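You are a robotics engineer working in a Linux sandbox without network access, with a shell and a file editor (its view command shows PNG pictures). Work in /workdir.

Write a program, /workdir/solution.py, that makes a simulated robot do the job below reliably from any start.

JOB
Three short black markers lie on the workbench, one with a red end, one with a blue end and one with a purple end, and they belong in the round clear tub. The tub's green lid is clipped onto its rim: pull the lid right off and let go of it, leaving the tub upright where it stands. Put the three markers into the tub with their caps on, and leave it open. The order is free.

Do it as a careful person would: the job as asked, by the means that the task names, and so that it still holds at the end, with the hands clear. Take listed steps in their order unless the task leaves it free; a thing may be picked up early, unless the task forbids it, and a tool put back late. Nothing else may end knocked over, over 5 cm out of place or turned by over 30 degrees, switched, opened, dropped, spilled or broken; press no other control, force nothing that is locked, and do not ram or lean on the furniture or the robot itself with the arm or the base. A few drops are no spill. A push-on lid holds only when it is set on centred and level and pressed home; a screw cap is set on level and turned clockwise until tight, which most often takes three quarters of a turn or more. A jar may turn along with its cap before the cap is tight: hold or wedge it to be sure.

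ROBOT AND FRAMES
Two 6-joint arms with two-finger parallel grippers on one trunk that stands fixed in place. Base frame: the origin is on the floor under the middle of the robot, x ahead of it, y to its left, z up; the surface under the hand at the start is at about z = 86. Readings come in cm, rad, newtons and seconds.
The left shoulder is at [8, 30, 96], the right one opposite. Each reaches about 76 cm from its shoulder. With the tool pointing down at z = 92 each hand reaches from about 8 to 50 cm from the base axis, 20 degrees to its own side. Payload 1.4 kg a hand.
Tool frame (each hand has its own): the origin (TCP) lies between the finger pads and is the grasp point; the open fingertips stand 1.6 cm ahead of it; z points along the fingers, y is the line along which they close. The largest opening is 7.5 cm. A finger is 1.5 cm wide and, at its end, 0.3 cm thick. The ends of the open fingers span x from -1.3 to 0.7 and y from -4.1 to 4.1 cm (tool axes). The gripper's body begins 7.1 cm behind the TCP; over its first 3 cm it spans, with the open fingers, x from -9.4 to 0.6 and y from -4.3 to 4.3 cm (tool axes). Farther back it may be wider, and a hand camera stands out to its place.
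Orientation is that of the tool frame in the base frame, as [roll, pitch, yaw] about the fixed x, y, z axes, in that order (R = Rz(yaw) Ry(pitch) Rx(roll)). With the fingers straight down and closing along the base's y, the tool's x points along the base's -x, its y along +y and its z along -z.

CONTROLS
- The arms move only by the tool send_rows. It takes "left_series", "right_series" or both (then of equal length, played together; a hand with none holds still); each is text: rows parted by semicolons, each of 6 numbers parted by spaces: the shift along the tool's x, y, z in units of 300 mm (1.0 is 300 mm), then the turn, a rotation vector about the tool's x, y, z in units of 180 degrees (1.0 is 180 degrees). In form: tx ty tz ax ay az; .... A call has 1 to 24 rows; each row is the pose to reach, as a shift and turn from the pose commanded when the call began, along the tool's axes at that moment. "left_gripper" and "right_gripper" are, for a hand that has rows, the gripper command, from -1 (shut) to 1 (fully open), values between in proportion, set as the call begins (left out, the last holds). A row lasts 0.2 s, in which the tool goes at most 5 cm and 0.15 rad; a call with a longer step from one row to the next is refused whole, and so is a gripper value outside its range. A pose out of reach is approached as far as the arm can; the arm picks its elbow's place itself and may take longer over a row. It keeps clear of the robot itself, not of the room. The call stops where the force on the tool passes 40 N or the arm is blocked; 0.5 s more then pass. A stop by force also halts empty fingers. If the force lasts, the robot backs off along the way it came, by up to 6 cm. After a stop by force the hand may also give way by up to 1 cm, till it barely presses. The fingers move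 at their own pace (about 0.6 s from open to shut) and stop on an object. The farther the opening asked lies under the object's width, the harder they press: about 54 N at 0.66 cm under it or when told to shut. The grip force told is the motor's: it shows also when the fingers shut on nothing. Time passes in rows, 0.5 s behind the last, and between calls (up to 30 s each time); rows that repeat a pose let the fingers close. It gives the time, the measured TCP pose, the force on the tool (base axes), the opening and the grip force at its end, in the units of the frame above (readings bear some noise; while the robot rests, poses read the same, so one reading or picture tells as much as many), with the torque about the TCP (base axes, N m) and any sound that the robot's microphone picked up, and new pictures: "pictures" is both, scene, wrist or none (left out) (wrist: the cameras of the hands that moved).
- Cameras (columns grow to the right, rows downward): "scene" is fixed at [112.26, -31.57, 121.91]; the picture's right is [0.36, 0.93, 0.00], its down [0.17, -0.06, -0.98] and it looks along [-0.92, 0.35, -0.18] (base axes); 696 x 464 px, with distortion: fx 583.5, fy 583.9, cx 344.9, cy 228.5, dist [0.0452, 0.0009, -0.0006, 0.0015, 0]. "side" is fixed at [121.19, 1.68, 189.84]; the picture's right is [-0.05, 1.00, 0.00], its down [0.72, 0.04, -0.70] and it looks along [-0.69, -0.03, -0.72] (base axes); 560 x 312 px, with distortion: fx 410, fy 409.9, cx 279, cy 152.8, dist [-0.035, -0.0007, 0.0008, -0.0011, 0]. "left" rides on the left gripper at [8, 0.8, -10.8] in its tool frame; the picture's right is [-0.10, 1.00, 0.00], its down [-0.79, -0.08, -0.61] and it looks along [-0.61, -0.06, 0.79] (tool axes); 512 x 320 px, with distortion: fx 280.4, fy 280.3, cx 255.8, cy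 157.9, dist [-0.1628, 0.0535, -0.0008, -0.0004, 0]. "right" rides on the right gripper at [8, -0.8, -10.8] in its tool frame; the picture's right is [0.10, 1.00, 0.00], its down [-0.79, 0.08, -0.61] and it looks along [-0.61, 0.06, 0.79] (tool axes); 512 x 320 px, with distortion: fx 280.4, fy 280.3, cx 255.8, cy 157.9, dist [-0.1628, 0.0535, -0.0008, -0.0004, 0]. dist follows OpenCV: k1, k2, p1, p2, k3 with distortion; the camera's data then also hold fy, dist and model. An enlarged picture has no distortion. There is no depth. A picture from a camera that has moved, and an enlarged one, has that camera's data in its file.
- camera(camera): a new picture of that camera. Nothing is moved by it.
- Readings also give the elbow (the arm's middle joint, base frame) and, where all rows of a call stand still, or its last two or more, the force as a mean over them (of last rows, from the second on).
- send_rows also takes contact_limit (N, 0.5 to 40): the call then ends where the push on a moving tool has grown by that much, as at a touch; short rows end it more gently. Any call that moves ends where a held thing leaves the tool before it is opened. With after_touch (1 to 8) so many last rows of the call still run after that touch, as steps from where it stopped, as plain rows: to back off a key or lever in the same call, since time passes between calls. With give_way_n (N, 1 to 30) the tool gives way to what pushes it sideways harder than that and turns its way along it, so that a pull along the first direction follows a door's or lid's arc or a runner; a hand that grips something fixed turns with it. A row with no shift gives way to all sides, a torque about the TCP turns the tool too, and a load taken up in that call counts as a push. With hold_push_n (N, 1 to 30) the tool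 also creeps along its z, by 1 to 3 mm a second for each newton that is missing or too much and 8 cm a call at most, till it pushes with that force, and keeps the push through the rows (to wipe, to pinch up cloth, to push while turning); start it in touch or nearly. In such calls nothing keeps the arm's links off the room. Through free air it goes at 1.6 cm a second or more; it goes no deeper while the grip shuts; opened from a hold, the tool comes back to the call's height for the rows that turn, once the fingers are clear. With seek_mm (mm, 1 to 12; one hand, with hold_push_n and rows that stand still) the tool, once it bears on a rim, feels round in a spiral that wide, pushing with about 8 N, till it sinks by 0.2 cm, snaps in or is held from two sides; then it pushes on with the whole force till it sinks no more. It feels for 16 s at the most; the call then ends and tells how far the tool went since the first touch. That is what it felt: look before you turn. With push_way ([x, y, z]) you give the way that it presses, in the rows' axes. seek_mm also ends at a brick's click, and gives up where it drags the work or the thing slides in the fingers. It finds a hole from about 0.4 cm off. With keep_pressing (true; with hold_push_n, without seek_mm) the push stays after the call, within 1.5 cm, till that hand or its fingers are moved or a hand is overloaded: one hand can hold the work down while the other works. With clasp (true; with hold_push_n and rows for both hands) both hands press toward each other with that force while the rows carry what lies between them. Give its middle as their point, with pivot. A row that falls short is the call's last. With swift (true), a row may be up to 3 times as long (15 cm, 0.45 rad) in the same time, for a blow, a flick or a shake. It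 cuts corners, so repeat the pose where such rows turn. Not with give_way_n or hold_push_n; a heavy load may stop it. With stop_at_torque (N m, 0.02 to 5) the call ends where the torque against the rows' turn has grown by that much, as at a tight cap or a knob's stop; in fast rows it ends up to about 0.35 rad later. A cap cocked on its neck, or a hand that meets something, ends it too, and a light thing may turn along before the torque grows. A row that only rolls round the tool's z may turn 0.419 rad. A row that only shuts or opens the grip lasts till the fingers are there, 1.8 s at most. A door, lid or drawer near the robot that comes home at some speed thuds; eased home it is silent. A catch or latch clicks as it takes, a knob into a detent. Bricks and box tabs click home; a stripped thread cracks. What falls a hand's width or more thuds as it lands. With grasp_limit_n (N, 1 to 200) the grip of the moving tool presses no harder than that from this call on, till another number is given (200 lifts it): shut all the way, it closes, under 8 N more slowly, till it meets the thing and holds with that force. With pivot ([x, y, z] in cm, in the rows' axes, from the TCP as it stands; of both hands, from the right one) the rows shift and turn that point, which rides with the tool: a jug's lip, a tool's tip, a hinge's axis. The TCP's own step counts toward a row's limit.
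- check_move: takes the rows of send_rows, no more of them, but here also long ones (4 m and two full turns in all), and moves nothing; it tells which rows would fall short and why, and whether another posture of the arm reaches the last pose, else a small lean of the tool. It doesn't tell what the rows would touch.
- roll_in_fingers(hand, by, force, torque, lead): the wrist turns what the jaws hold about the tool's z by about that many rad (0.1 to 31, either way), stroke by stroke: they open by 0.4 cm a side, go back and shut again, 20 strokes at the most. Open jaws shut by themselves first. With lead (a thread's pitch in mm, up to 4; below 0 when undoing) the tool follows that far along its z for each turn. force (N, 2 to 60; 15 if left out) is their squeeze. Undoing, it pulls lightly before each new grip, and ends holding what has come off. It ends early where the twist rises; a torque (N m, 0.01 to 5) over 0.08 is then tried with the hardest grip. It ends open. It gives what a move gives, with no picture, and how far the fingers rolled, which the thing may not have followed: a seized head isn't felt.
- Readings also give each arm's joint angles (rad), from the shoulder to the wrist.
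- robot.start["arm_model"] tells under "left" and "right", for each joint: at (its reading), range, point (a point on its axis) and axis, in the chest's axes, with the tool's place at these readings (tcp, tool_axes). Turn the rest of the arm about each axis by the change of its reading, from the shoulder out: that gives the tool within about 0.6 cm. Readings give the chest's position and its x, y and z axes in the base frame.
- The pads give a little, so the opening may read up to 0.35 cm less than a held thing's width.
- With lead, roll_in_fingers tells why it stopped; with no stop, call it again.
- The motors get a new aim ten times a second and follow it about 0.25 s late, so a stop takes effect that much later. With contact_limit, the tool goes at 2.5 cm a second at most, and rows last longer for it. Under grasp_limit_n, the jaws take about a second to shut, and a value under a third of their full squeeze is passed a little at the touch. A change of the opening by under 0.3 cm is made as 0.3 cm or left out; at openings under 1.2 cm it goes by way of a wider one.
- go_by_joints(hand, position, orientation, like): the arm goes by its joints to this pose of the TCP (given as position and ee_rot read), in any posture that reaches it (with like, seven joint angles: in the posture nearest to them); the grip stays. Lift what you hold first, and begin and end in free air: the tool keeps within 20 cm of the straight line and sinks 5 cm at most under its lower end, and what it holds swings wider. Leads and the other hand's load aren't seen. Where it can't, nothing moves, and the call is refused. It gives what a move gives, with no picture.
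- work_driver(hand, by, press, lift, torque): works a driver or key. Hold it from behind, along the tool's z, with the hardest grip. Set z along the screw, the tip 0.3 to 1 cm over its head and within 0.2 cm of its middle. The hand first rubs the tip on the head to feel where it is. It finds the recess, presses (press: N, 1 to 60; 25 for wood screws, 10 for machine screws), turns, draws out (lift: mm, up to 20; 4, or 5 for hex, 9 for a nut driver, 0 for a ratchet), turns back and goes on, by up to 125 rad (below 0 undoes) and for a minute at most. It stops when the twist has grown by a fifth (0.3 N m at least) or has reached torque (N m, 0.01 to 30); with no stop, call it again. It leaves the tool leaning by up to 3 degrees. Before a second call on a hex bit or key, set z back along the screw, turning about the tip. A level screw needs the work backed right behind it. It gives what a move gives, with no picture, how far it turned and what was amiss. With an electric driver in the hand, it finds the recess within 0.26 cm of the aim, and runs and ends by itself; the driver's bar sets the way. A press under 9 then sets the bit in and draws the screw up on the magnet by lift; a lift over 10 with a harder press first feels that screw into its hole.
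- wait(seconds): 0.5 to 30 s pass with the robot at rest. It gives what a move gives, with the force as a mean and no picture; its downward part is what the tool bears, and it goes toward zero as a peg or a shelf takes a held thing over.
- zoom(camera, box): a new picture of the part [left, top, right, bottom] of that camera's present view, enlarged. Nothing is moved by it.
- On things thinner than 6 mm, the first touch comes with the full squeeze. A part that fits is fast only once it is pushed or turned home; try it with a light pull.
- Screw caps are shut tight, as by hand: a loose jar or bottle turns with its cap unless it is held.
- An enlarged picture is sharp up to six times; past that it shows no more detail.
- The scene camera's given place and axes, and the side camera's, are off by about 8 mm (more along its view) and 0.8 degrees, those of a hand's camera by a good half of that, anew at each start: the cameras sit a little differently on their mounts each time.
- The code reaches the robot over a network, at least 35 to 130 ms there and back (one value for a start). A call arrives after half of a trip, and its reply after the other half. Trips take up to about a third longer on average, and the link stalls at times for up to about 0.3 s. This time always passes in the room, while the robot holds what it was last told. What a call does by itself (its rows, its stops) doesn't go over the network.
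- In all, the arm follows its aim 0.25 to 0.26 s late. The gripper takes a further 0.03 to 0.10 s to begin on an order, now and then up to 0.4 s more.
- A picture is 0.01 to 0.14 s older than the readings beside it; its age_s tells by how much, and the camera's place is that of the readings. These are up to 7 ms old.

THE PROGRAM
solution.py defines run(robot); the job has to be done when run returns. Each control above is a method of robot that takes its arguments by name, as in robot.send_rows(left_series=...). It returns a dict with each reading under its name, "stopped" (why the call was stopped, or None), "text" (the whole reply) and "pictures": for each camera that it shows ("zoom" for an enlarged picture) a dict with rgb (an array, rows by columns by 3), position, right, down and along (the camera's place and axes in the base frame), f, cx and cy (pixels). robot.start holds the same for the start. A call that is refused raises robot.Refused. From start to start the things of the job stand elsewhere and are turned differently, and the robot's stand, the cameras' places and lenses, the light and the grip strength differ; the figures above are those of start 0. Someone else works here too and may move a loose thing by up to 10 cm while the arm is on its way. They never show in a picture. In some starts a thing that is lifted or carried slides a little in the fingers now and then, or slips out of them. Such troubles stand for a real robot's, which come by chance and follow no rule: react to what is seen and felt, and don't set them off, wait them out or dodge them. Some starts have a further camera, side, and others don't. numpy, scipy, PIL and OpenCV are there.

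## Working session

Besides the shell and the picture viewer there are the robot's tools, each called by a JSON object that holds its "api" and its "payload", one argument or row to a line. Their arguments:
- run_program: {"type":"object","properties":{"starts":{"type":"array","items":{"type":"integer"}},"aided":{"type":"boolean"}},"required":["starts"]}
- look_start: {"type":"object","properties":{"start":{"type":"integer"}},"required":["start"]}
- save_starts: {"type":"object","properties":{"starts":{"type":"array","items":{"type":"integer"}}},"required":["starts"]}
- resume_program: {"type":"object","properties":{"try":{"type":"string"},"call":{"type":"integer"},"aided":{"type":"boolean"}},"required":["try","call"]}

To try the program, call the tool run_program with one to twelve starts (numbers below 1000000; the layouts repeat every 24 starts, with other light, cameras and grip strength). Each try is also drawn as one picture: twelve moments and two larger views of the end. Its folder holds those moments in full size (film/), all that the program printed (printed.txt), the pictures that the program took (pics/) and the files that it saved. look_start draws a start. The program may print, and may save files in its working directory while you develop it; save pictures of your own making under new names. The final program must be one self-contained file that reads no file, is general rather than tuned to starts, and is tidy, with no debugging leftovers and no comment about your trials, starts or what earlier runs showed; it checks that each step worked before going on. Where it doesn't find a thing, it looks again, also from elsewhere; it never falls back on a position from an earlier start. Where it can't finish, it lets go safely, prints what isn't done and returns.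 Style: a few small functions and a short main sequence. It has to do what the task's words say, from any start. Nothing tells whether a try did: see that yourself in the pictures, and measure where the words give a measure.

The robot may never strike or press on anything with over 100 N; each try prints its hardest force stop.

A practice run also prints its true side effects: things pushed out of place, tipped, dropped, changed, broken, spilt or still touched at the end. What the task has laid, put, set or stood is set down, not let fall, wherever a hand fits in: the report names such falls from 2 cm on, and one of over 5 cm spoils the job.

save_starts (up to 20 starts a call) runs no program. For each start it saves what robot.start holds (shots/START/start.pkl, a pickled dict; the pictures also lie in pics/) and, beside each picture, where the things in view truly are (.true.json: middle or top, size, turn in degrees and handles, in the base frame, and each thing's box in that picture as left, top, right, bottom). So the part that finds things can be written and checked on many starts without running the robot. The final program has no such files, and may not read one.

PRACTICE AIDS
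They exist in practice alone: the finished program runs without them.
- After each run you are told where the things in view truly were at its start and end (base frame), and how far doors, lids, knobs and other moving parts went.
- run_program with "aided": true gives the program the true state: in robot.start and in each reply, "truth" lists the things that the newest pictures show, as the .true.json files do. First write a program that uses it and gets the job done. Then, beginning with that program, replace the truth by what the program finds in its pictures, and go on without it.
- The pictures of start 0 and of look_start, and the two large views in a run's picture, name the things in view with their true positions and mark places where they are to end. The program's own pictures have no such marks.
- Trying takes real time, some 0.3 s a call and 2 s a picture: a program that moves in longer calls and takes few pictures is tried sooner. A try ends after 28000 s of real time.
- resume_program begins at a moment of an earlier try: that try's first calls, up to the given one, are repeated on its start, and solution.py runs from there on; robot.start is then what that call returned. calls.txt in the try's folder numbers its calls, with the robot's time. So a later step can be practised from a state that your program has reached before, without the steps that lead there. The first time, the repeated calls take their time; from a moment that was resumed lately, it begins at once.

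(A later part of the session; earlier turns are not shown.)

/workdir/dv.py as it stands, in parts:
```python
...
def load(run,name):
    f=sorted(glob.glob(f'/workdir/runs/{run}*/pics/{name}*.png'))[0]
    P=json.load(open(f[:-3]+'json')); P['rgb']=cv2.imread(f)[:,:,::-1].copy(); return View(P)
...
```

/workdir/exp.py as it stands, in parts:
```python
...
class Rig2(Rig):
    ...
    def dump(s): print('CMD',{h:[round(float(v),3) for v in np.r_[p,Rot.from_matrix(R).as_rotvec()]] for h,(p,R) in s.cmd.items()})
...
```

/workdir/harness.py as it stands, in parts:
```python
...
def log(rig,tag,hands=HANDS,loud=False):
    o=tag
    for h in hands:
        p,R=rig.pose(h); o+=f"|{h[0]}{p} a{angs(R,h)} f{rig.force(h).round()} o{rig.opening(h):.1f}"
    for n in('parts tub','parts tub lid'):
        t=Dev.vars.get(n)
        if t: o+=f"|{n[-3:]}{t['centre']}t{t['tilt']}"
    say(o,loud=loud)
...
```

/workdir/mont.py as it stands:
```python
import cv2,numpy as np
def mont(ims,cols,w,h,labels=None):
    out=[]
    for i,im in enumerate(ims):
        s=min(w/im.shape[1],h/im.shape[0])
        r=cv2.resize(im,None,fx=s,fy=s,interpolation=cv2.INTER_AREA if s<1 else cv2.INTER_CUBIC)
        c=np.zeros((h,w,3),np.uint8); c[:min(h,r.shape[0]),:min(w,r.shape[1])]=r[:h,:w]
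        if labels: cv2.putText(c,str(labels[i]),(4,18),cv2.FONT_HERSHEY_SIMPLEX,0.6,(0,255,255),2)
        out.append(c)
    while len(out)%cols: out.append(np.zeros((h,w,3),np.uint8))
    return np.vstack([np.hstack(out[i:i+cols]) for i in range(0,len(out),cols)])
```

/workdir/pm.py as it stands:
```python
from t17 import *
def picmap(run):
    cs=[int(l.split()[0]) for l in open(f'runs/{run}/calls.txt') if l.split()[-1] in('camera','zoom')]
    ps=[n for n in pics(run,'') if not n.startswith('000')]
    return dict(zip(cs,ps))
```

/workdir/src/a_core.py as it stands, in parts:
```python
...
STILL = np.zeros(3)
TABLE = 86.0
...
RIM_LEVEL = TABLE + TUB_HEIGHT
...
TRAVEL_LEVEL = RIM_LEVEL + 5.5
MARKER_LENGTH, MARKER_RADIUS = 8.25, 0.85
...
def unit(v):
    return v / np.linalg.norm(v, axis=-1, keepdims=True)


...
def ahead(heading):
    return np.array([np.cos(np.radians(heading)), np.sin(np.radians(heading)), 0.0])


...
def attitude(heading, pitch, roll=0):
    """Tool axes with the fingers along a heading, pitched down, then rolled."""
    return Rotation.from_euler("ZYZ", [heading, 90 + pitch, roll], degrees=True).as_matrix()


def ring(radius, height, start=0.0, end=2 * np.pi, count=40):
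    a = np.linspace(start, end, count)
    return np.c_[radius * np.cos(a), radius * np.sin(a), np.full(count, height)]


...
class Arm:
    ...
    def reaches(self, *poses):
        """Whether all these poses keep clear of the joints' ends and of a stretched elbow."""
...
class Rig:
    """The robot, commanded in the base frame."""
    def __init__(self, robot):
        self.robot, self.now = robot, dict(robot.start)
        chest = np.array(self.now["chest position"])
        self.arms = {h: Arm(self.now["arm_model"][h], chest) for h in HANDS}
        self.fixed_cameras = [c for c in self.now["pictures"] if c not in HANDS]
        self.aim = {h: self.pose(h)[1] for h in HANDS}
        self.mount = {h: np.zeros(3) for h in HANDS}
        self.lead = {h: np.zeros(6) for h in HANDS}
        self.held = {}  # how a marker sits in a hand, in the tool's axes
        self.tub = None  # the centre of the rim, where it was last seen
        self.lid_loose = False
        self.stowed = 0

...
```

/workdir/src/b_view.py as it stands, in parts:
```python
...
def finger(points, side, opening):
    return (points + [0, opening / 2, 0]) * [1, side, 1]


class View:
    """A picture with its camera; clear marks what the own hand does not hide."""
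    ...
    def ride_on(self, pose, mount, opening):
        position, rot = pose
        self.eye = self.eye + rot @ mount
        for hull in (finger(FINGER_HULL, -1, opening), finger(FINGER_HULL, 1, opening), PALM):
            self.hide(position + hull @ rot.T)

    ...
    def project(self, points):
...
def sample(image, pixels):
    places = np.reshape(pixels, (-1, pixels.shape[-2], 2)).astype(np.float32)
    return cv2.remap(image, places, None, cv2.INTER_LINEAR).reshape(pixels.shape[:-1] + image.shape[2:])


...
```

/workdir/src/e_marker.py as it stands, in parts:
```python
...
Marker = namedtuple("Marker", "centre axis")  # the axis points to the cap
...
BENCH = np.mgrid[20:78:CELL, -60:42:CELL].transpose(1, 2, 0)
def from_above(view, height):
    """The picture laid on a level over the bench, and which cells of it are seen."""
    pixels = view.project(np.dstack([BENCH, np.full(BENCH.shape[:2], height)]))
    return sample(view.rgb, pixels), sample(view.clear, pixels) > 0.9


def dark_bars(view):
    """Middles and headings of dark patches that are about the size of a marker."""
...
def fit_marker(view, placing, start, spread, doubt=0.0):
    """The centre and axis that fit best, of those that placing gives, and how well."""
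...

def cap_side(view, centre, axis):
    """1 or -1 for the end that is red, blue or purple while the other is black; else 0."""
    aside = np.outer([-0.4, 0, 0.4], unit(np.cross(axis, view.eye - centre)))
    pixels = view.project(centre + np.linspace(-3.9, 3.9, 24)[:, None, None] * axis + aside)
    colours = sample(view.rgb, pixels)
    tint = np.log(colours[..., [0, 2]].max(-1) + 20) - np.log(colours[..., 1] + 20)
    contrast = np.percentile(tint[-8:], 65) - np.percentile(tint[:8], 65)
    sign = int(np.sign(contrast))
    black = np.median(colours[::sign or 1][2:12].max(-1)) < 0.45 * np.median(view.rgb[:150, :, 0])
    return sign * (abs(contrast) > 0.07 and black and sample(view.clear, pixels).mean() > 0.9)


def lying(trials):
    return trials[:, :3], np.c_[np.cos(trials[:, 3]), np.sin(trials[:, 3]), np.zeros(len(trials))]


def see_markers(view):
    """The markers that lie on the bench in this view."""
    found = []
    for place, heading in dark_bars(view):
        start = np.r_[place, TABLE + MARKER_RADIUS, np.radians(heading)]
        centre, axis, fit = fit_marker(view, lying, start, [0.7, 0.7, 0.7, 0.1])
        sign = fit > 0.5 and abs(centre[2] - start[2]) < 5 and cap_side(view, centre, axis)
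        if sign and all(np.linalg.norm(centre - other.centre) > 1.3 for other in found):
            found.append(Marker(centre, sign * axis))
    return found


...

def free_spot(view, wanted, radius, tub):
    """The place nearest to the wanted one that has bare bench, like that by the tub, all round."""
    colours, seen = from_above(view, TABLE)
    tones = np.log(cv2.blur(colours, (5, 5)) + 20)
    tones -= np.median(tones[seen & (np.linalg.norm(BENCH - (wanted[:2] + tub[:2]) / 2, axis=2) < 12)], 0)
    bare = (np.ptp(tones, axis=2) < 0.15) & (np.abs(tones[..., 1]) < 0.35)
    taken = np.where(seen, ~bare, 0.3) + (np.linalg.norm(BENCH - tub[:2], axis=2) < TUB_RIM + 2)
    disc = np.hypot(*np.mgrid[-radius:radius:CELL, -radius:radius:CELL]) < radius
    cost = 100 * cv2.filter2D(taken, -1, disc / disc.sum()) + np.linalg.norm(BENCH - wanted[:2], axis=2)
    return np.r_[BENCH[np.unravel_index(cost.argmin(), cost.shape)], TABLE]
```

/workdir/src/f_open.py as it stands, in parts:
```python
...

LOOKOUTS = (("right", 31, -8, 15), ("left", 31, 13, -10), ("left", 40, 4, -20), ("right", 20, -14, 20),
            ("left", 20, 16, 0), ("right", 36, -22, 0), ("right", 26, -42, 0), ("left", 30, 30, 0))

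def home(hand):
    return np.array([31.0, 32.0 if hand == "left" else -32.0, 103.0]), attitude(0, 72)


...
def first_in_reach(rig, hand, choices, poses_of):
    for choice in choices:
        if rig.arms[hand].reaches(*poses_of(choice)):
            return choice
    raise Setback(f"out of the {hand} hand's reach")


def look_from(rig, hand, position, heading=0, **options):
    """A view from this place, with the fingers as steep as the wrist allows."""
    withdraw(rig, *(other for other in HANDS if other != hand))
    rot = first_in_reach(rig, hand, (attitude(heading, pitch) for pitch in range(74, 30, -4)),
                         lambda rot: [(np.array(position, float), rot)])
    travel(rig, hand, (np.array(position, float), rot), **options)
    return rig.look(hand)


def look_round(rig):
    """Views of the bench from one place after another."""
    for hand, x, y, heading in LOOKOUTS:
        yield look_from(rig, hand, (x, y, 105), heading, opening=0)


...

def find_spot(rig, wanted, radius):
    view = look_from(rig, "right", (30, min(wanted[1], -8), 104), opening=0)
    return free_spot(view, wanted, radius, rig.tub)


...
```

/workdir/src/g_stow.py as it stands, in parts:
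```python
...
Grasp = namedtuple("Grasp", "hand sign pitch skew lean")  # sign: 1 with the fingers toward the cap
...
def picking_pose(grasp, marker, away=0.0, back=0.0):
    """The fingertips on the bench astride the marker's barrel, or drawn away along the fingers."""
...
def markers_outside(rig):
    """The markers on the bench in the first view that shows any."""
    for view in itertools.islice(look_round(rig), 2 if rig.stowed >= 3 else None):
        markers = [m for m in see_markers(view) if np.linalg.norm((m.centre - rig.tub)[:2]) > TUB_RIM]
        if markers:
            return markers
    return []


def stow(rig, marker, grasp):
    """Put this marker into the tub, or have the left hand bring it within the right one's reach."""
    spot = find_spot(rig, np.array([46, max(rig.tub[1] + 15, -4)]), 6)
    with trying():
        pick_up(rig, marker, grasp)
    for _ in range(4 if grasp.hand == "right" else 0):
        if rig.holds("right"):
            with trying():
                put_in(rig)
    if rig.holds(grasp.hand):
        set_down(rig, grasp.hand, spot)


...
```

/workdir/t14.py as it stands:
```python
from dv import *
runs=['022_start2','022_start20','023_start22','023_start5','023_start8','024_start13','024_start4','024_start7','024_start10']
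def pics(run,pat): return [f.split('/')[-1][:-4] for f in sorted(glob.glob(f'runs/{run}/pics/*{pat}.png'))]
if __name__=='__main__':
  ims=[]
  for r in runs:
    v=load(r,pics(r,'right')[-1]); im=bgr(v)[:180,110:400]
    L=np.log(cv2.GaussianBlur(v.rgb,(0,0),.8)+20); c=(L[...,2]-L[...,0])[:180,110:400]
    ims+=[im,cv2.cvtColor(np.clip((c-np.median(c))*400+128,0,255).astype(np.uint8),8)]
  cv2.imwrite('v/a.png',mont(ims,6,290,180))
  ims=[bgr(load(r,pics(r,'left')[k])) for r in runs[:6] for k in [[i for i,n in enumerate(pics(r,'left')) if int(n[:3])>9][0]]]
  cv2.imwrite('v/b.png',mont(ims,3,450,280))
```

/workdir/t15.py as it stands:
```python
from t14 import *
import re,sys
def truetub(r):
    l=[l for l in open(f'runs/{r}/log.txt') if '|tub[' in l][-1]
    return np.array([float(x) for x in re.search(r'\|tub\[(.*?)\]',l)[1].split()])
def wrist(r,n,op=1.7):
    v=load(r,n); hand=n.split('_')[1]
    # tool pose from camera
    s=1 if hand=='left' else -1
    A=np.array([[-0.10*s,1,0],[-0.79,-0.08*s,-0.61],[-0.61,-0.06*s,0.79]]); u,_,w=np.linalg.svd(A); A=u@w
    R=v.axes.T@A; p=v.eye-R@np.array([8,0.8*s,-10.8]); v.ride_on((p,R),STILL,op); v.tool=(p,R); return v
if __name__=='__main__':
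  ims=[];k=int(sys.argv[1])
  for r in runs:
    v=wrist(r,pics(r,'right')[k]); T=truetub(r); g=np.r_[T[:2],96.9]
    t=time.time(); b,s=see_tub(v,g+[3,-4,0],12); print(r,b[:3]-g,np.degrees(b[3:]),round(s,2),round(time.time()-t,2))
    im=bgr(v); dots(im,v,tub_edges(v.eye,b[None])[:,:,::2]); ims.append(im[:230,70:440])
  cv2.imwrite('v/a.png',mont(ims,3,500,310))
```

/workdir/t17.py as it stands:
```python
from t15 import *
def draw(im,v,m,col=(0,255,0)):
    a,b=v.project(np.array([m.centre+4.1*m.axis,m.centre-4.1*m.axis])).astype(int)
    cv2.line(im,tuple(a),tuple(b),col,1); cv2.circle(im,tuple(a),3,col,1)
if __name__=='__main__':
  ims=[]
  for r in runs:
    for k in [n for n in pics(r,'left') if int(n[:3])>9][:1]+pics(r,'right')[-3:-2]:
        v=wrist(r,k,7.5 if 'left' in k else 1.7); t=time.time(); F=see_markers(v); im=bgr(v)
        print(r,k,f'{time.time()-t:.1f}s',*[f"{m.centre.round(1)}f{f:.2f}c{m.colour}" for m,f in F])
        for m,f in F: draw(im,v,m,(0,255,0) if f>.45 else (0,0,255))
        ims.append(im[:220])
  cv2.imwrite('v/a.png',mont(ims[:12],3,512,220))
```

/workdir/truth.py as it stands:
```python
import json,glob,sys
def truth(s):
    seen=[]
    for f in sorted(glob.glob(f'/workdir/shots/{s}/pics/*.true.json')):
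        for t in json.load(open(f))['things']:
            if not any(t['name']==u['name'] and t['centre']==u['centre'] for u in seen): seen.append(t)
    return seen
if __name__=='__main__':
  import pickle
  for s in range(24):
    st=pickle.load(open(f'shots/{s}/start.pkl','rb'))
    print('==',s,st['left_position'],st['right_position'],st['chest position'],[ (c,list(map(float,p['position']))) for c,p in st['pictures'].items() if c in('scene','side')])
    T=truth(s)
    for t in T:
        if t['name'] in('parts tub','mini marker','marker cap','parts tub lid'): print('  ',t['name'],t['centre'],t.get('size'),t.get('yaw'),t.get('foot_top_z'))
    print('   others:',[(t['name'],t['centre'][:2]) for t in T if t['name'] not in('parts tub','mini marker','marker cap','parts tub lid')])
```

View /workdir/v/a.png

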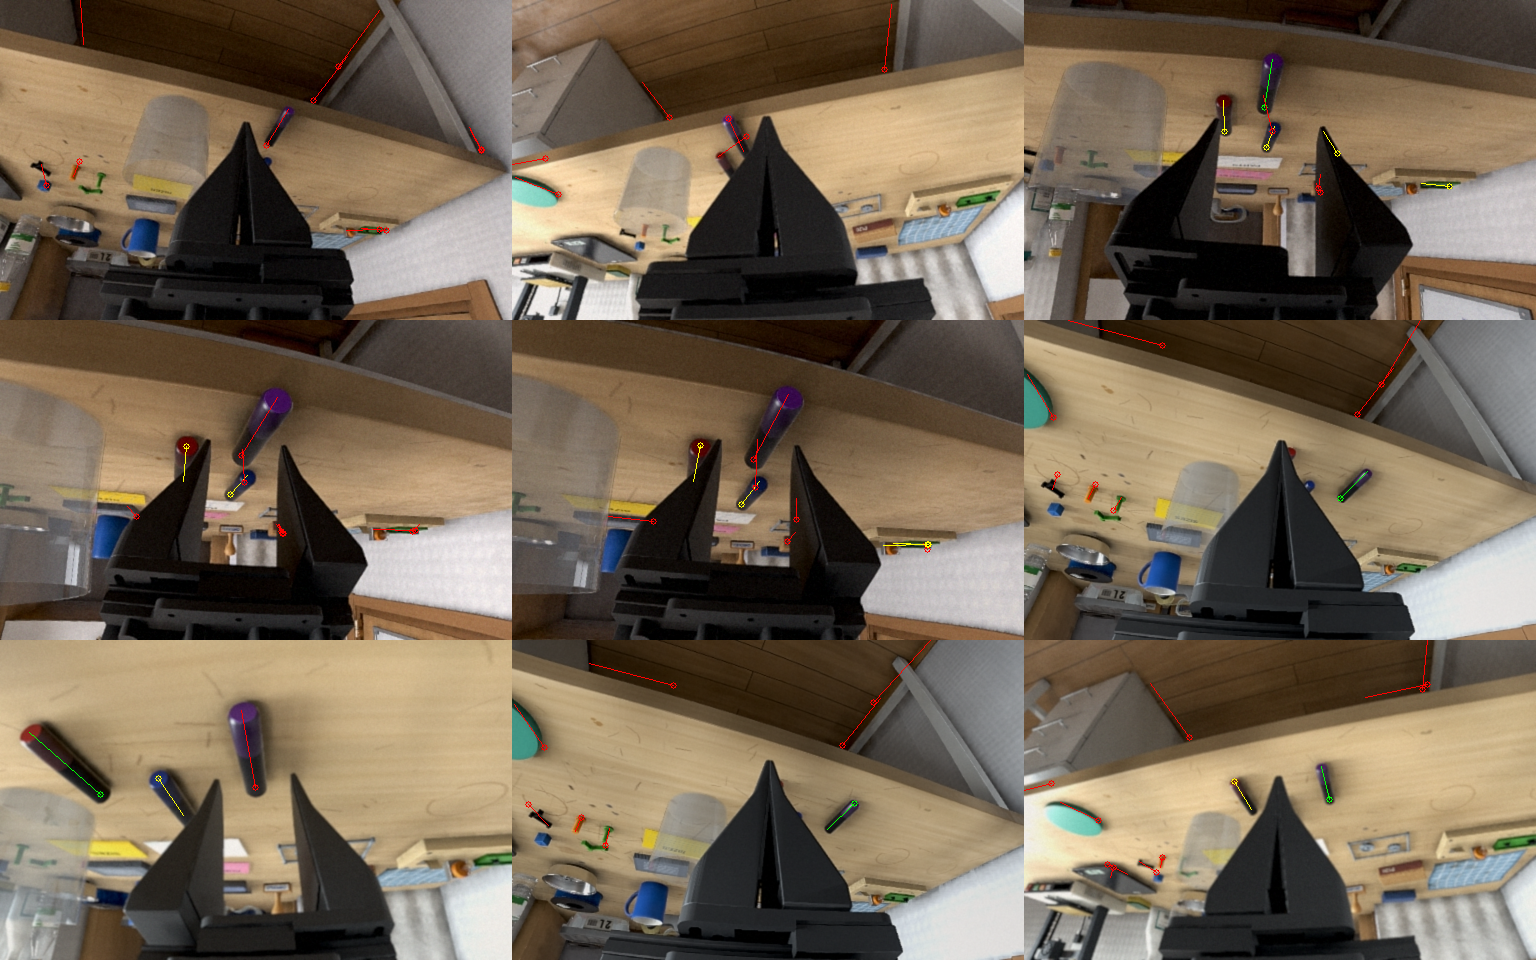

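```bash
cd /workdir && ls runs/032_start15 runs/032_start15/pics | head -20; cat runs/032_start15/pics/161_right.json | cut -c1-900; cat t18.py | head -40; cat t19.py
```

```text
runs/032_start15:
calls.txt
film
film.png
log.txt
pics
printed.txt
snaps.pkl
solution.py

runs/032_start15/pics:
000_left.json
000_left.png
000_right.json
000_right.png
000_scene.json
000_scene.png
000_side.json
000_side.png
007_left.json
{"position": [36.0, -1.24, 93.91], "right": [-0.2994, 0.9527, -0.053], "down": [0.2899, 0.1438, 0.9462], "along": [0.909, 0.268, -0.3193], "f": 280.4, "cx": 255.8, "cy": 157.9, "fy": 280.3, "dist": [-0.1628, 0.0535, -0.0008, -0.0004, 0], "model": "radial", "age_s": 0.034}
from t17 import *
import dv
ims=[]; dv.DEBUG=D=[]; T_=[];F_=[]
for r in runs:
    s=int(r.split('start')[1]); M=[np.array(t['centre'])-[.35,0,0] for t in truth(s) if t['name']=='mini marker']
    for k in [n for n in pics(r,'left') if int(n[:3])>9][:2]+pics(r,'right')[-3:]:
        v=wrist(r,k,7.5 if 'left' in k else 1.7); D.clear(); F=see_markers(v)
        for d in D: (T_ if min(np.linalg.norm((d[-1]-m)[:2]) for m in M)<4 else F_).append(d[:5])
    v=wrist(r,pics(r,'right')[1],7.5); tub=truetub(r); p=free_spot(v,tub+[-3,-18,0],8,tub); print(r,(p-[M[0][0],tub[1],0]).round(1)[:2],end=' ')
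    c,seen=from_above(v,TABLE); im=np.clip(c[:,:,::-1],0,255).astype(np.uint8).copy(); im[D[-1]>.5]//=2; im[D[-1]>.5,2]+=100
    cv2.circle(im,(int((p[1]+60)*4),int((p[0]-20)*4)),32,(0,255,0),1); ims.append(im)
cv2.imwrite('v/a.png',mont(ims,3,408,232))
T_=np.array(T_,float); print('\ntrue',len(T_),'acc',(T_[:,4]!=0).sum(),'sign+',(T_[:,4]>0).sum(),'pct',np.percentile(T_[T_[:,4]!=0,:4],[0,5,50,100],axis=0).T); print(T_[T_[:,4]==0][:,:4].round(2).tolist())
F_=np.array(F_,float); print('false',len(F_),F_[F_[:,2]>.9].round(2).tolist())
from dv import *
class R: pass
for s in range(24):
    r=R(); r.start=start(s); rig=Rig(r); T=truth(s)
    rig.tub=tub=np.r_[[t for t in T if t['name']=='parts tub'][0]['centre'][:2],RIM_LEVEL]
    M=sorted({tuple(np.round(t['centre'],0)) for t in T if t['name']=='mini marker'},key=lambda c:c[1]); o=''
    t0=time.time()
    for c in M:
        m=Marker(np.array([c[0],c[1],86.85]),-ahead(0))
        m,g=choose_grasp(rig,[m])
        p,Rr=picking_pose(g,m); sw=p+hand_points(PICK_OPENING)@Rr.T-tub; room=np.maximum(np.hypot(sw[:,0],sw[:,1])-TUB_RIM,sw[:,2]).min()
        o+=f" {g.hand[0]}{g.pitch}/{g.skew}/{g.lean}"+(f"r{room:.1f}" if room<2 else '')
    print(s,o,f'{time.time()-t0:.0f}s',end=' |' if s%2==0 else '\n')
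print([first_in_reach(rig,h,range(74,30,-4),lambda p:[(np.array([x,y,105.]),attitude(hd,p))]) for h,x,y,hd in LOOKOUTS])
```

```bash
cd /workdir && cat > t23.py <<'E'
from pm import *
from multiprocessing import Pool
import os
def guess_open(r,n):
    best=None
    for op in (0,1.6,3.8,5.5,7.5):
        v=wrist(r,n,op); p,R=v.tool
        pts=np.vstack([p+finger(np.c_[np.zeros(8),np.linspace(.3,1.5,8),np.linspace(0,-3,8)],s,op)@R.T for s in(-1,1)])
        d=np.mean(np.log(sample(v.rgb,v.project(pts)).max(-1)+20))
        if best is None or d<best[0]: best=(d,op)
    return best[1]
def job(a):
    r,n=a; op=guess_open(r,n); v=wrist(r,n,op); out=[]
    if op==1.6: return []
    for place,heading in dark_bars(v):
        start = np.r_[place, TABLE + MARKER_RADIUS, np.radians(heading)]
        centre, axis, fit = fit_marker(v, lying, start, [0.7, 0.7, 0.7, 0.1])
        out.append(dict(r=r,n=n,op=op,place=place,centre=centre,axis=axis,fit=fit,side=cap_side(v,centre,axis)))
    return out
if __name__=='__main__':
    J=[]
    for r in ['025_start10','027_start7','029_start10','032_start15','032_start3','032_start6','032_start9']:
        ps=[n for n in pics(r,'left')+pics(r,'right') if not n.startswith('000')]
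        if r.startswith('032'): ps=[n for n in ps if int(n[:3])>70]
        J+=[(r,n) for n in ps]
    for r in runs: J+=[(r,n) for n in [n for n in pics(r,'left') if int(n[:3])>9][:1]+pics(r,'right')[-3:-1]]
    print(len(J))
    with Pool(2) as P: C=sum(P.map(job,J),[])
    pickle.dump(C,open('cands.pkl','wb')); print(len(C))
E
OMP_NUM_THREADS=1 OPENBLAS_NUM_THREADS=1 timeout 570 python t23.py
```

```text
315
2672
```

```bash
cd /workdir && cat > t24.py <<'E'
from pm import *
from functools import lru_cache
C=pickle.load(open('cands.pkl','rb'))
V=lru_cache(400)(wrist)
def feats(v,centre,axis):
    aside=unit(np.cross(axis,v.eye-centre))
    al=np.linspace(-3.7,3.7,24)[:,None,None]*axis
    px=v.project(centre+al+np.outer([-.45,0,.45],aside)); col=sample(v.rgb,px); clear=sample(v.clear,px).mean()
    a=np.linspace(0,2*np.pi,32,endpoint=False)
    halo=centre+np.outer(np.clip(9*np.cos(a),-5.8,5.8),axis)+np.outer(np.clip(4*np.sin(a),-2.2,2.2),aside)
    hp=v.project(halo); hc=sample(v.rgb,hp); hs=sample(v.clear,hp)>.9
    if hs.sum()<8: return None
    hc=hc[hs]; ref=np.median(hc,0)
    L=np.log(hc+20); wood=((L[:,0]-L[:,2]>0.12)&(np.abs(L[:,1]-np.log(ref[1]+20))<.5)).mean()
    dark=(col[...,1].min(1)<0.5*ref[1]).mean()
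    tint = np.log(col[..., [0, 2]].max(-1) + 20) - np.log(col[..., 1] + 20)
    con=np.percentile(tint[-8:], 65) - np.percentile(tint[:8], 65)
    s=1 if con>0 else -1
    black=np.median(col[::s][2:12].max(-1))/ref[0]
    return clear,wood,dark,con,black,ref[1]/np.median(v.rgb[:150,:,1]),ref[1]
def crop(c,S=74):
    v=V(c['r'],c['n'],c['op']); u=v.project(np.array([c['centre']+6*c['axis'],c['centre']-6*c['axis']])); m=u.mean(0); w=max(18,np.abs(u-m).max()*1.1)
    k=S/2/w; im=cv2.warpAffine(bgr(v),np.array([[k,0,S/2-k*m[0]],[0,k,S/2-k*m[1]]]),(S,S))
    for e in v.project(np.array([c['centre']+4.1*c['axis'],c['centre']-4.1*c['axis']])): cv2.circle(im,tuple((k*(e-m)+S/2).astype(int)),1,(0,255,0),-1)
    return im
def sheet(cs,cols=20,lab=None):
    ims=[crop(c) for c in cs]
    for i,(im,c) in enumerate(zip(ims,cs)):
        if lab: cv2.putText(im,lab(c),(1,9),0,.3,(255,255,0))
    while len(ims)%cols: ims.append(0*ims[0])
    cv2.imwrite('v/a.png',np.vstack([np.hstack(ims[i:i+cols]) for i in range(0,len(ims),cols)]))
if __name__=='__main__':
    for c in C: c['f']=feats(V(c['r'],c['n'],c['op']),c['centre'],c['axis'])
    pickle.dump(C,open('cands.pkl','wb'))
    K=[c for c in C if c['f'] and c['fit']>.3 and c['f'][0]>.75 and c['f'][2]>.85 and c['f'][1]>.6 and abs(c['centre'][2]-86.85)<5]
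    old=[c for c in K if c['fit']>.5 and c['side']]; new=[c for c in K if not(c['fit']>.5 and c['side'])]
    print(len(K),len(old),len(new),sum(c['fit']>.5 and c['side']!=0 and abs(c['centre'][2]-86.85)<5 for c in C))
    new.sort(key=lambda c:-abs(c['f'][3]))
    sheet(new[:240],lab=lambda c:f"{c['fit']*100:.0f} {c['f'][3]*100:.0f} {c['f'][5]*10:.0f}")
E
python t24.py
```

```text
814 321 493 324
```

View /workdir/v/a.png

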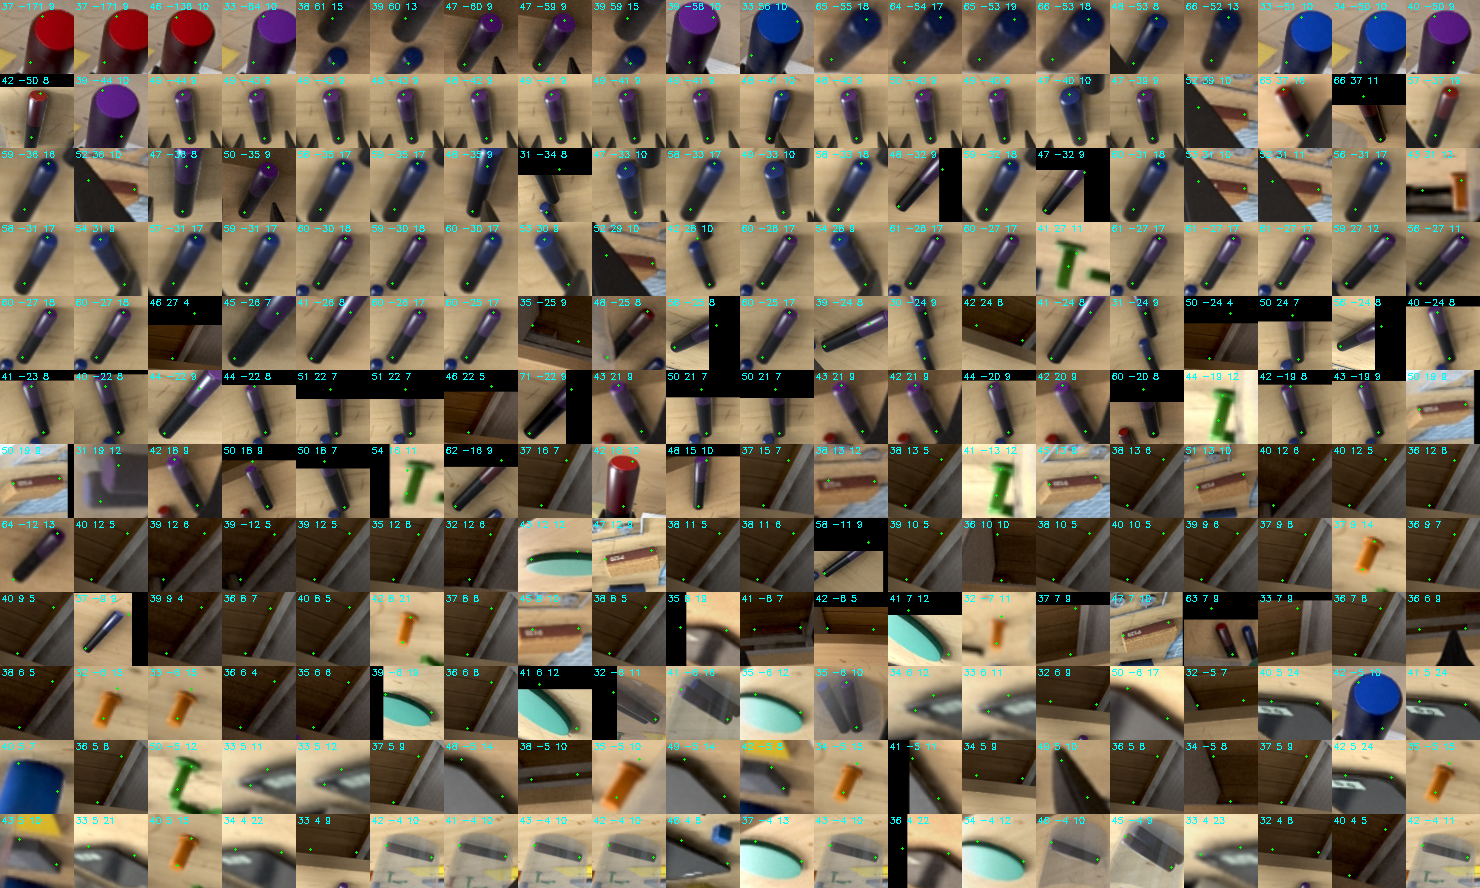

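```bash
cd /workdir && cat > t25.py <<'E'
from t24 import *
def ok(c):
    clear,wood,dark,con,black,rel,ref=c['f']
    return c['fit']>.33 and clear>.85 and wood>.68 and dark>.85 and abs(con)>.1 and black<.36 and abs(c['centre'][2]-86.85)<5 and c['centre'][0]<75
K=[c for c in C if c['f'] and ok(c)]
old=[c for c in C if c['fit']>.5 and c['side'] and abs(c['centre'][2]-86.85)<5]
ids={id(c) for c in old}; kid={id(c) for c in K}
lost=[c for c in old if id(c) not in kid]; new=[c for c in K if id(c) not in ids]
print(len(K),len(lost),len(new))
for c in lost[:20]: print(np.round(c['f'],2),c['centre'].round())
new.sort(key=lambda c:c['fit'])
sheet(lost[:20]+new[:140],lab=lambda c:f"{c['fit']*100:.0f} {c['f'][1]*100:.0f} {c['f'][4]*100:.0f}")
print(np.percentile([np.abs(c['f']) for c in old if c['f']],[0,2,50,98,100],axis=0).round(2))
E
python t25.py
```

```text
381 15 72
[  1.     0.59   0.46   0.27   0.59   0.72 143.39] [ 62. -30.  89.]
[  0.96   1.     0.96  -0.57   0.44   0.82 128.19] [65.  6. 86.]
[  1.     0.55   1.    -0.08   0.3    1.09 172.35] [80. -2. 85.]
[  1.     1.     1.     0.27   0.38   1.07 157.95] [50.  5. 87.]
[  1.     0.52   0.83  -0.38   0.2    0.97 107.45] [62.  5. 85.]
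[  1.     0.97   1.    -0.58   0.36   1.28 118.91] [66.  5. 84.]
[  0.99   1.     1.     0.08   0.15   0.81 111.27] [47.  5. 88.]
[  1.     1.     1.    -0.08   0.17   0.89 123.78] [54. 12. 85.]
[  1.     1.     1.    -0.08   0.18   1.26 104.97] [53. 11. 85.]
[  1.     1.     1.    -0.49   0.43   0.94 116.  ] [47.  5. 87.]
[  1.     1.     1.    -0.07   0.15   1.17 115.39] [53. 11. 86.]
[  1.     1.     1.    -0.09   0.18   0.95 143.18] [48.  6. 84.]
[  1.     1.     1.    -0.08   0.16   0.99 150.1 ] [42. 13. 85.]
[  1.     1.     1.    -0.09   0.23   2.01 176.48] [60.  1. 86.]
[  1.     0.72   1.    -0.33   0.39   0.8  136.86] [44.  2. 84.]
[[  0.94   0.52   0.46   0.07   0.01   0.61  82.01]
 [  0.95   0.79   1.     0.09   0.1    0.73 101.62]
 [  1.     1.     1.     0.28   0.18   0.97 146.21]
 [  1.     1.     1.     0.62   0.35   1.85 189.38]
 [  1.     1.     1.     0.86   0.59   2.23 211.79]]
```

View /workdir/v/a.png

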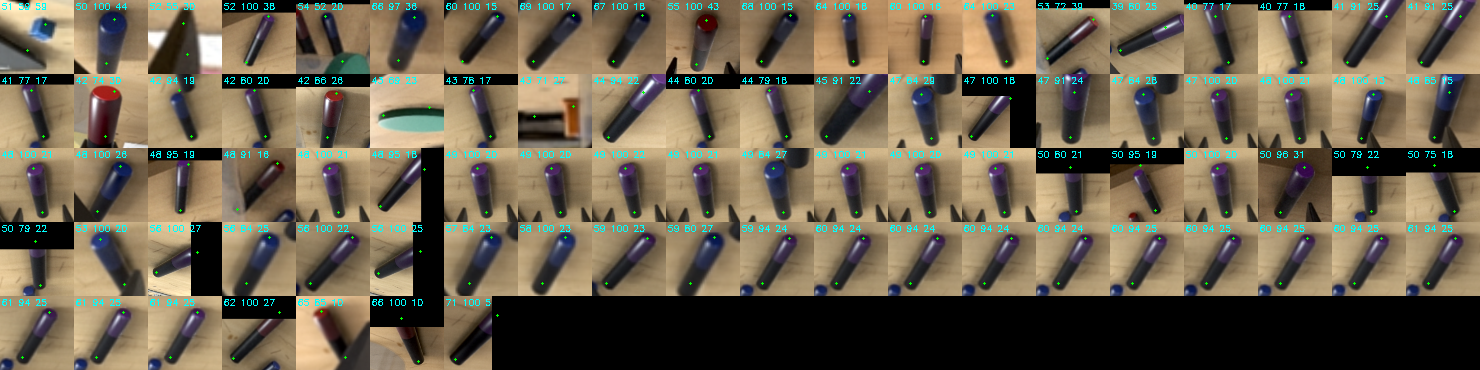

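```bash
cd /workdir && cat > t25.py <<'E'
from t24 import *
def ok0(c):
    clear,wood,dark,con,black,rel,ref=c['f']
    return c['fit']>.33 and clear>.85 and wood>.68 and dark>.85 and abs(con)>.1 and black<.36 and abs(c['centre'][2]-86.85)<5 and c['centre'][0]<75
def ok(c):
    clear,wood,dark,con,black,rel,ref=c['f']
    return c['fit']>.33 and clear>.85 and wood>.7 and dark>.85 and abs(con)>.06 and black<.48 and abs(c['centre'][2]-86.85)<5
K=[c for c in C if c['f'] and ok(c) and not ok0(c)]
K.sort(key=lambda c:c['fit'])
for c in K: print(round(c['fit'],2),np.round(c['f'][:6],2),c['centre'].round(),c['r'],c['n'])
sheet(K,lab=lambda c:f"{c['fit']*100:.0f} {c['f'][1]*100:.0f} {c['f'][4]*100:.0f}")
E
python t25.py
```

```text
0.33 [1.   0.76 1.   0.56 0.42 0.96] [56. -1. 90.] 032_start9 154_right
0.33 [ 1.    0.73  1.   -0.51  0.42  1.01] [61. -0. 87.] 032_start9 156_right
0.34 [ 1.    0.7   1.   -0.5   0.41  1.01] [61. -0. 87.] 032_start9 156_right
0.36 [1.   0.81 1.   0.1  0.46 0.97] [ 35. -47.  88.] 032_start15 369_right
0.37 [ 1.    1.    0.96 -0.09  0.26  0.93] [52.  1. 89.] 027_start7 127_right
0.37 [ 1.    0.73  1.   -1.71  0.44  0.87] [59. -1. 87.] 032_start9 112_right
0.38 [1.   0.81 0.88 0.61 0.38 1.49] [58.  4. 86.] 032_start15 226_right
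0.39 [1.   0.8  0.88 0.6  0.42 1.3 ] [58.  4. 85.] 032_start15 204_right
0.39 [1.   0.79 0.92 0.59 0.39 1.46] [59.  4. 85.] 032_start15 161_right
0.39 [1.   0.94 1.   0.09 0.48 0.43] [40.  6. 83.] 032_start15 271_right
0.39 [ 1.    0.75  1.   -0.12  0.37  0.45] [ 38. -14.  82.] 032_start15 369_right
0.41 [0.92 0.74 1.   0.07 0.33 1.16] [ 42. -23.  85.] 029_start10 140_left
0.41 [1.   0.81 1.   0.27 0.37 1.14] [ 82. -31.  86.] 032_start15 287_left
0.44 [ 1.    0.94  1.   -0.19  0.45  1.23] [ 75. -32.  84.] 025_start10 106_right
0.47 [ 1.    0.89  1.   -0.6   0.45  0.85] [52.  3. 85.] 032_start15 161_right
0.47 [ 1.    0.93  1.   -0.59  0.42  0.91] [51.  3. 85.] 032_start15 204_right
0.5 [ 0.96  1.    0.96 -0.57  0.44  0.82] [65.  6. 86.] 032_start15 247_left
0.52 [1.   1.   1.   0.27 0.38 1.07] [50.  5. 87.] 032_start15 316_left
0.53 [ 1.    0.72  1.   -0.33  0.39  0.8 ] [44.  2. 84.] 024_start10 105_right
0.55 [ 1.    1.    1.   -0.49  0.43  0.94] [47.  5. 87.] 032_start9 098_right
0.6 [ 1.    1.    1.   -0.08  0.16  0.99] [42. 13. 85.] 022_start2 019_left
0.6 [0.99 1.   1.   0.08 0.15 0.81] [47.  5. 88.] 032_start6 095_right
0.64 [ 1.    1.    1.   -0.09  0.23  2.01] [60.  1. 86.] 022_start20 012_left
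0.64 [ 1.    1.    1.   -0.09  0.18  0.95] [48.  6. 84.] 022_start2 019_left
0.64 [ 1.    0.81  1.   -0.54  0.4   1.66] [65.  5. 85.] 032_start15 181_right
0.66 [ 1.    0.97  1.   -0.58  0.36  1.28] [66.  5. 84.] 032_start15 200_right
0.66 [ 1.    0.97  1.   -0.52  0.37  1.3 ] [66.  5. 84.] 032_start15 157_right
0.67 [ 1.    1.    1.   -0.08  0.18  1.26] [53. 11. 85.] 032_start9 092_right
0.68 [ 1.    1.    1.   -0.07  0.15  1.17] [53. 11. 86.] 032_start9 134_right
0.69 [ 1.    1.    1.   -0.08  0.17  0.89] [54. 12. 85.] 032_start9 090_right
```

View /workdir/v/a.png

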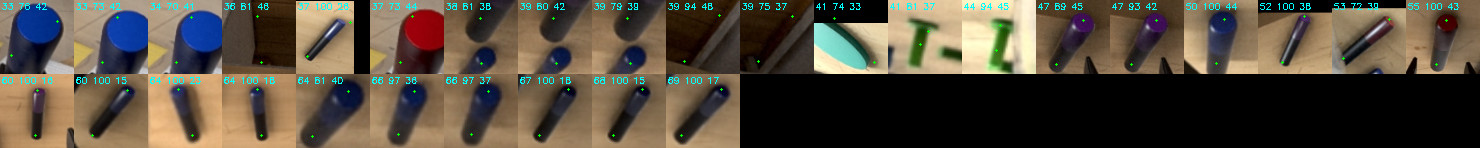

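```bash
cd /workdir && cat > t26.py <<'E'
from dv import *
class R: pass
r=R(); r.start=start(15); rig=Rig(r); rig.tub=np.array([52,-60,RIM_LEVEL])
for hand,ys in (('right',(-4,0,3,6,9,12,15)),('left',(-8,-4,0,3,6))):
  for y in ys:
    o=f'{hand} y={y}:'
    for x in (44,48,50,52,54,56,58,60,62):
        row=[]
        for hd in (0,20 if hand=='right' else -20):
            m=Marker(np.array([x,y,86.85]),-ahead(hd)); best=0
            for pitch in range(76,40,-4):
                if any(rig.arms[hand].reaches(picking_pose(g,m),(np.r_[picking_pose(g,m,11,3)[0][:2],TRAVEL_LEVEL],picking_pose(g,m)[1])) for g in [Grasp(hand,-1,pitch,sk,0) for sk in ((0,10,20) if hand=='right' else (0,-10,-20))]): best=pitch;break
            row.append(best)
        o+=f' {x}:{row[0]}/{row[1]}'
    print(o)
E
python t26.py
```

```text
right y=-4: 44:72/72 48:72/72 50:68/68 52:68/68 54:64/64 56:60/60 58:56/56 60:52/52 62:48/48
right y=0: 44:72/72 48:68/68 50:64/64 52:64/64 54:60/60 56:56/56 58:52/52 60:48/48 62:44/44
right y=3: 44:68/68 48:64/64 50:64/64 52:60/60 54:56/56 56:52/52 58:48/48 60:44/44 62:0/0
right y=6: 44:64/68 48:60/64 50:60/60 52:56/56 54:52/52 56:48/48 58:44/44 60:0/0 62:0/0
right y=9: 44:60/64 48:56/60 50:56/56 52:52/52 54:48/48 56:44/44 58:0/0 60:0/0 62:0/0
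right y=12: 44:56/60 48:52/56 50:48/52 52:48/48 54:44/44 56:0/0 58:0/0 60:0/0 62:0/0
right y=15: 44:52/56 48:48/48 50:44/48 52:0/44 54:0/0 56:0/0 58:0/0 60:0/0 62:0/0
left y=-8: 44:64/64 48:60/60 50:56/56 52:52/52 54:48/52 56:44/48 58:44/44 60:0/0 62:0/0
left y=-4: 44:68/68 48:64/64 50:60/60 52:60/60 54:56/56 56:52/52 58:48/48 60:44/44 62:0/0
left y=0: 44:72/72 48:68/68 50:64/64 52:64/64 54:60/60 56:56/56 58:52/52 60:48/48 62:44/44
left y=3: 44:72/72 48:72/72 50:68/68 52:64/64 54:64/64 56:60/60 58:56/56 60:52/52 62:48/48
left y=6: 44:76/76 48:72/72 50:72/72 52:68/68 54:64/64 56:64/64 58:60/60 60:56/56 62:52/52
```

```bash
cd /workdir && cat > t27.py <<'E'
from t15 import *
class R: pass
r=R(); r.start=start(15); rig=Rig(r)
def view_at(hand,p,rot):
    s=1 if hand=='left' else -1
    A=np.array([[-0.10*s,1,0],[-0.79,-0.08*s,-0.61],[-0.61,-0.06*s,0.79]]); u,_,w=np.linalg.svd(A); A=u@w
    P=dict(r.start['pictures'][hand]); P['position']=p+rot@[8,.8*s,-10.8]; P['right'],P['down'],P['along']=A@rot.T
    v=View(P); v.ride_on((p,rot),STILL,0); return v
def cover(hand,x,y,z,hd,top):
    p=np.array([x,y,z],float); pitch=first_in_reach(rig,hand,range(top,30,-4),lambda q:[(p,attitude(hd,q))])
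    v=view_at(hand,p,attitude(hd,pitch)); _,seen=from_above(v,87)
    seen=cv2.erode(seen.astype(np.uint8),np.ones((44,16)),borderValue=1)>0
    near=np.linalg.norm(BENCH-v.eye[:2],axis=2)<48
    return seen&near,pitch
def picture(L):
    im=np.zeros(BENCH.shape[:2]+(3,),np.uint8); n=0
    for i,l in enumerate(L):
        c,p=cover(*l); print(p,end=' ')
        if i<3: im[c,i]=170
        else: im[c&(im.sum(2)==0)]=70
    print()
    for m0 in ((42,0),(47,0),(52,0),(57,0),(47,-5),(52,-5),(47,5),(42,5),(47,10)):
        for d in((0,0),(6,6),(0,13)): cv2.circle(im,(int((m0[1]+d[1]+60)*4),int((m0[0]+d[0]-20)*4)),2,(255,255,255),-1)
    return im
old=[(h,x,y,105,hd,74) for h,x,y,hd in LOOKOUTS]
A=[('right',31,-6,107,15,66),('left',38,14,107,-10,66),('right',38,-14,107,10,66),('left',22,10,107,0,66),('right',22,-20,107,0,66),('right',36,-40,107,0,66),('left',36,30,107,0,66)]
B=[('right',31,-6,107,15,62),('left',36,16,107,-15,62),('left',22,8,107,0,62),('right',36,-22,107,0,62),('right',20,-28,107,0,62),('left',30,32,107,0,62)]
cv2.imwrite('v/a.png',np.hstack([picture(L) for L in(old,A,B)]))
E
python t27.py
```

```text
74 74 66 74 66 74 74 74 
66 66 66 58 62 66 66 
62 62 58 62 58 62 
```

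View /workdir/v/a.png

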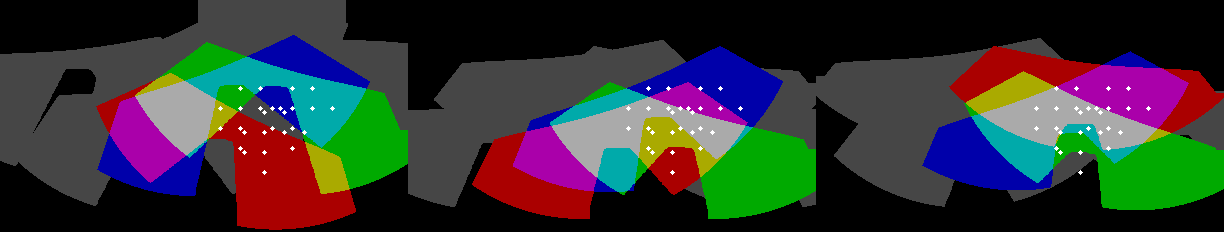

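```bash
cd /workdir && python - <<'E'
import re
def sub(f,a,b):
    s=open(f).read(); assert s.count(a)==1,(f,a,s.count(a)); open(f,'w').write(s.replace(a,b))
f='src/e_marker.py'
s=open(f).read()
i=s.index('def cap_side'); j=s.index('def lying')
s=s[:i]+'''def bench_colour(view, centre, axis, aside):
    """The colour of the wood round a marker, or None where it has other things round it."""
    c, s, _ = ring(1, 0, count=33)[1:].T
    pixels = view.project(centre + np.outer((9 * c).clip(-5.8, 5.8), axis)
                          + np.outer((4 * s).clip(-2.2, 2.2), aside))
    colours = sample(view.rgb, pixels)[sample(view.clear, pixels) > 0.9]
    if len(colours) < 8:
        return None
    r, g, b = np.log(colours + 20).T
    wood = (r - b > 0.12) & (np.abs(g - np.median(g)) < 0.5)
    return np.median(colours, 0) if wood.mean() > 0.7 else None


def cap_side(view, centre, axis):
    """1 or -1 for the end that is red, blue or purple while the other is black; else 0."""
    aside = unit(np.cross(axis, view.eye - centre))
    pixels = view.project(centre + np.linspace(-3.7, 3.7, 24)[:, None, None] * axis
                          + np.outer([-0.45, 0, 0.45], aside))
    bench = bench_colour(view, centre, axis, aside)
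    if bench is None or sample(view.clear, pixels).mean() < 0.88:
        return 0
    colours = sample(view.rgb, pixels)
    tint = np.log(colours[..., [0, 2]].max(-1) + 20) - np.log(colours[..., 1] + 20)
    ends = np.percentile([tint[:8], tint[-8:]], 65, axis=(1, 2))
    sign = 1 if ends[1] > ends[0] else -1
    dark = np.mean(colours[..., 1].min(1) < 0.5 * bench[1]) > 0.85
    black = np.median(colours[::sign][2:12].max(-1)) < 0.5 * bench[0] and ends.min() > -0.06
    return sign * (dark and black and np.ptp(ends) > 0.06)


'''+s[j:]
s=s.replace('sign = fit > 0.5 and','sign = fit > 0.4 and')
s=s.replace('def free_spot(view, wanted, radius, tub):','def free_spot(view, wanted, radius, tub, allowed):')
s=s.replace('''np.linalg.norm(BENCH - wanted[:2], axis=2)
    return np.r_[BENCH[np.unravel_index(cost.argmin(), cost.shape)], TABLE]''','''np.linalg.norm(BENCH - wanted[:2], axis=2)
    return np.r_[BENCH[np.unravel_index((cost - 200 * allowed).argmin(), cost.shape)], TABLE]''')
open(f,'w').write(s)
f='src/f_open.py'
s=open(f).read()
i=s.index('LOOKOUTS = '); j=s.index('def home')
s=s[:i]+'''LOOKOUTS = (("right", 31, -6, 15), ("left", 38, 14, -10), ("right", 38, -14, 10), ("left", 22, 10, 0),
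            ("right", 22, -20, 0), ("right", 36, -40, 0), ("left", 36, 30, 0))


'''+s[j:]
open(f,'w').write(s)
sub(f,'def look_from(rig, hand, position, heading=0, **options):','def look_from(rig, hand, position, heading=0, steepest=74, **options):')
sub(f,'for pitch in range(74, 30, -4)','for pitch in range(steepest, 30, -4)')
sub(f,'(x, y, 105), heading, opening=0','(x, y, 107), heading, 66, opening=0')
sub(f,'def find_spot(rig, wanted, radius):','def find_spot(rig, wanted, radius, allowed=True):')
sub(f,'free_spot(view, wanted, radius, rig.tub)','free_spot(view, wanted, radius, rig.tub, allowed)')
f='src/g_stow.py'
sub(f,'''def stow(rig, marker, grasp):''','''def relay_spot(rig):
    """A free place that both hands reach, no nearer to the bench's edge than things have lain."""
    farther = np.max([np.linalg.norm(BENCH - arm.points[0][:2], axis=2) for arm in rig.arms.values()], 0)
    wanted = np.array([max(46, rig.front), max(rig.tub[1] + 14, -2)])
    return find_spot(rig, wanted, 6, (farther < 58) & (BENCH[..., 0] > min(rig.front, 54) - 2))


def stow(rig, marker, grasp):''')
sub(f,'''    spot = find_spot(rig, np.array([46, max(rig.tub[1] + 15, -4)]), 6)
''','''    spot = relay_spot(rig) if grasp.hand == "left" else np.r_[marker.centre[:2], TABLE]
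''')
sub(f,'''2 if rig.stowed >= 3 else None''','''3 if rig.stowed >= 3 else None''')
sub(f,'''        if markers:
            return markers
''','''        if markers:
            rig.front = min(rig.front, rig.tub[0], *(m.centre[0] for m in markers))
            return markers
''')
sub('src/a_core.py','''        self.lid_loose = False
''','''        self.front = np.inf  # the least x at which a thing was seen on the bench
        self.lid_loose = False
''')
E
cat > t28.py <<'E'
from t24 import *
K=[c for c in C if c['fit']>.4 and abs(c['centre'][2]-86.85)<5]
for c in K: c['s2']=cap_side(V(c['r'],c['n'],c['op']),c['centre'],c['axis'])
old=[c for c in K if c['fit']>.5 and c['side']]; acc=[c for c in K if c['s2']]
lost=[c for c in old if not c['s2']]; new=[c for c in acc if not(c['fit']>.5 and c['side'])]
wrong=[c for c in acc if (c['s2']*c['axis'])[0]>-.8]
print(len(acc),len(lost),len(new),len(wrong)); new.sort(key=lambda c:c['fit'])
for c in wrong: print(c['r'],c['n'],c['centre'],c['s2']*c['axis'],c['fit'])
sheet(lost+wrong+new,lab=lambda c:f"{c['fit']*100:.0f} {'L' if not c['s2'] else 'W' if any(c is w for w in wrong) else ''}")
E
python t28.py
```

```text
387 3 66 6
027_start7 117_right [ 56.34 -11.92  91.32] [1.   0.08 0.  ] 0.4162752
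029_start10 140_left [ 42.47 -23.19  85.02] [1.   0.07 0.  ] 0.4051594
032_start15 316_left [50.06  5.27 87.14] [-0.77  0.64  0.  ] 0.5171082
032_start15 322_right [51.47  3.93 85.51] [-0.8  0.6  0. ] 0.56728864
032_start15 325_right [51.64  4.32 85.6 ] [-0.8  0.6  0. ] 0.5754491
032_start6 177_right [ 67.17 -39.02  86.01] [-0.23  0.97  0.  ] 0.42938405
```

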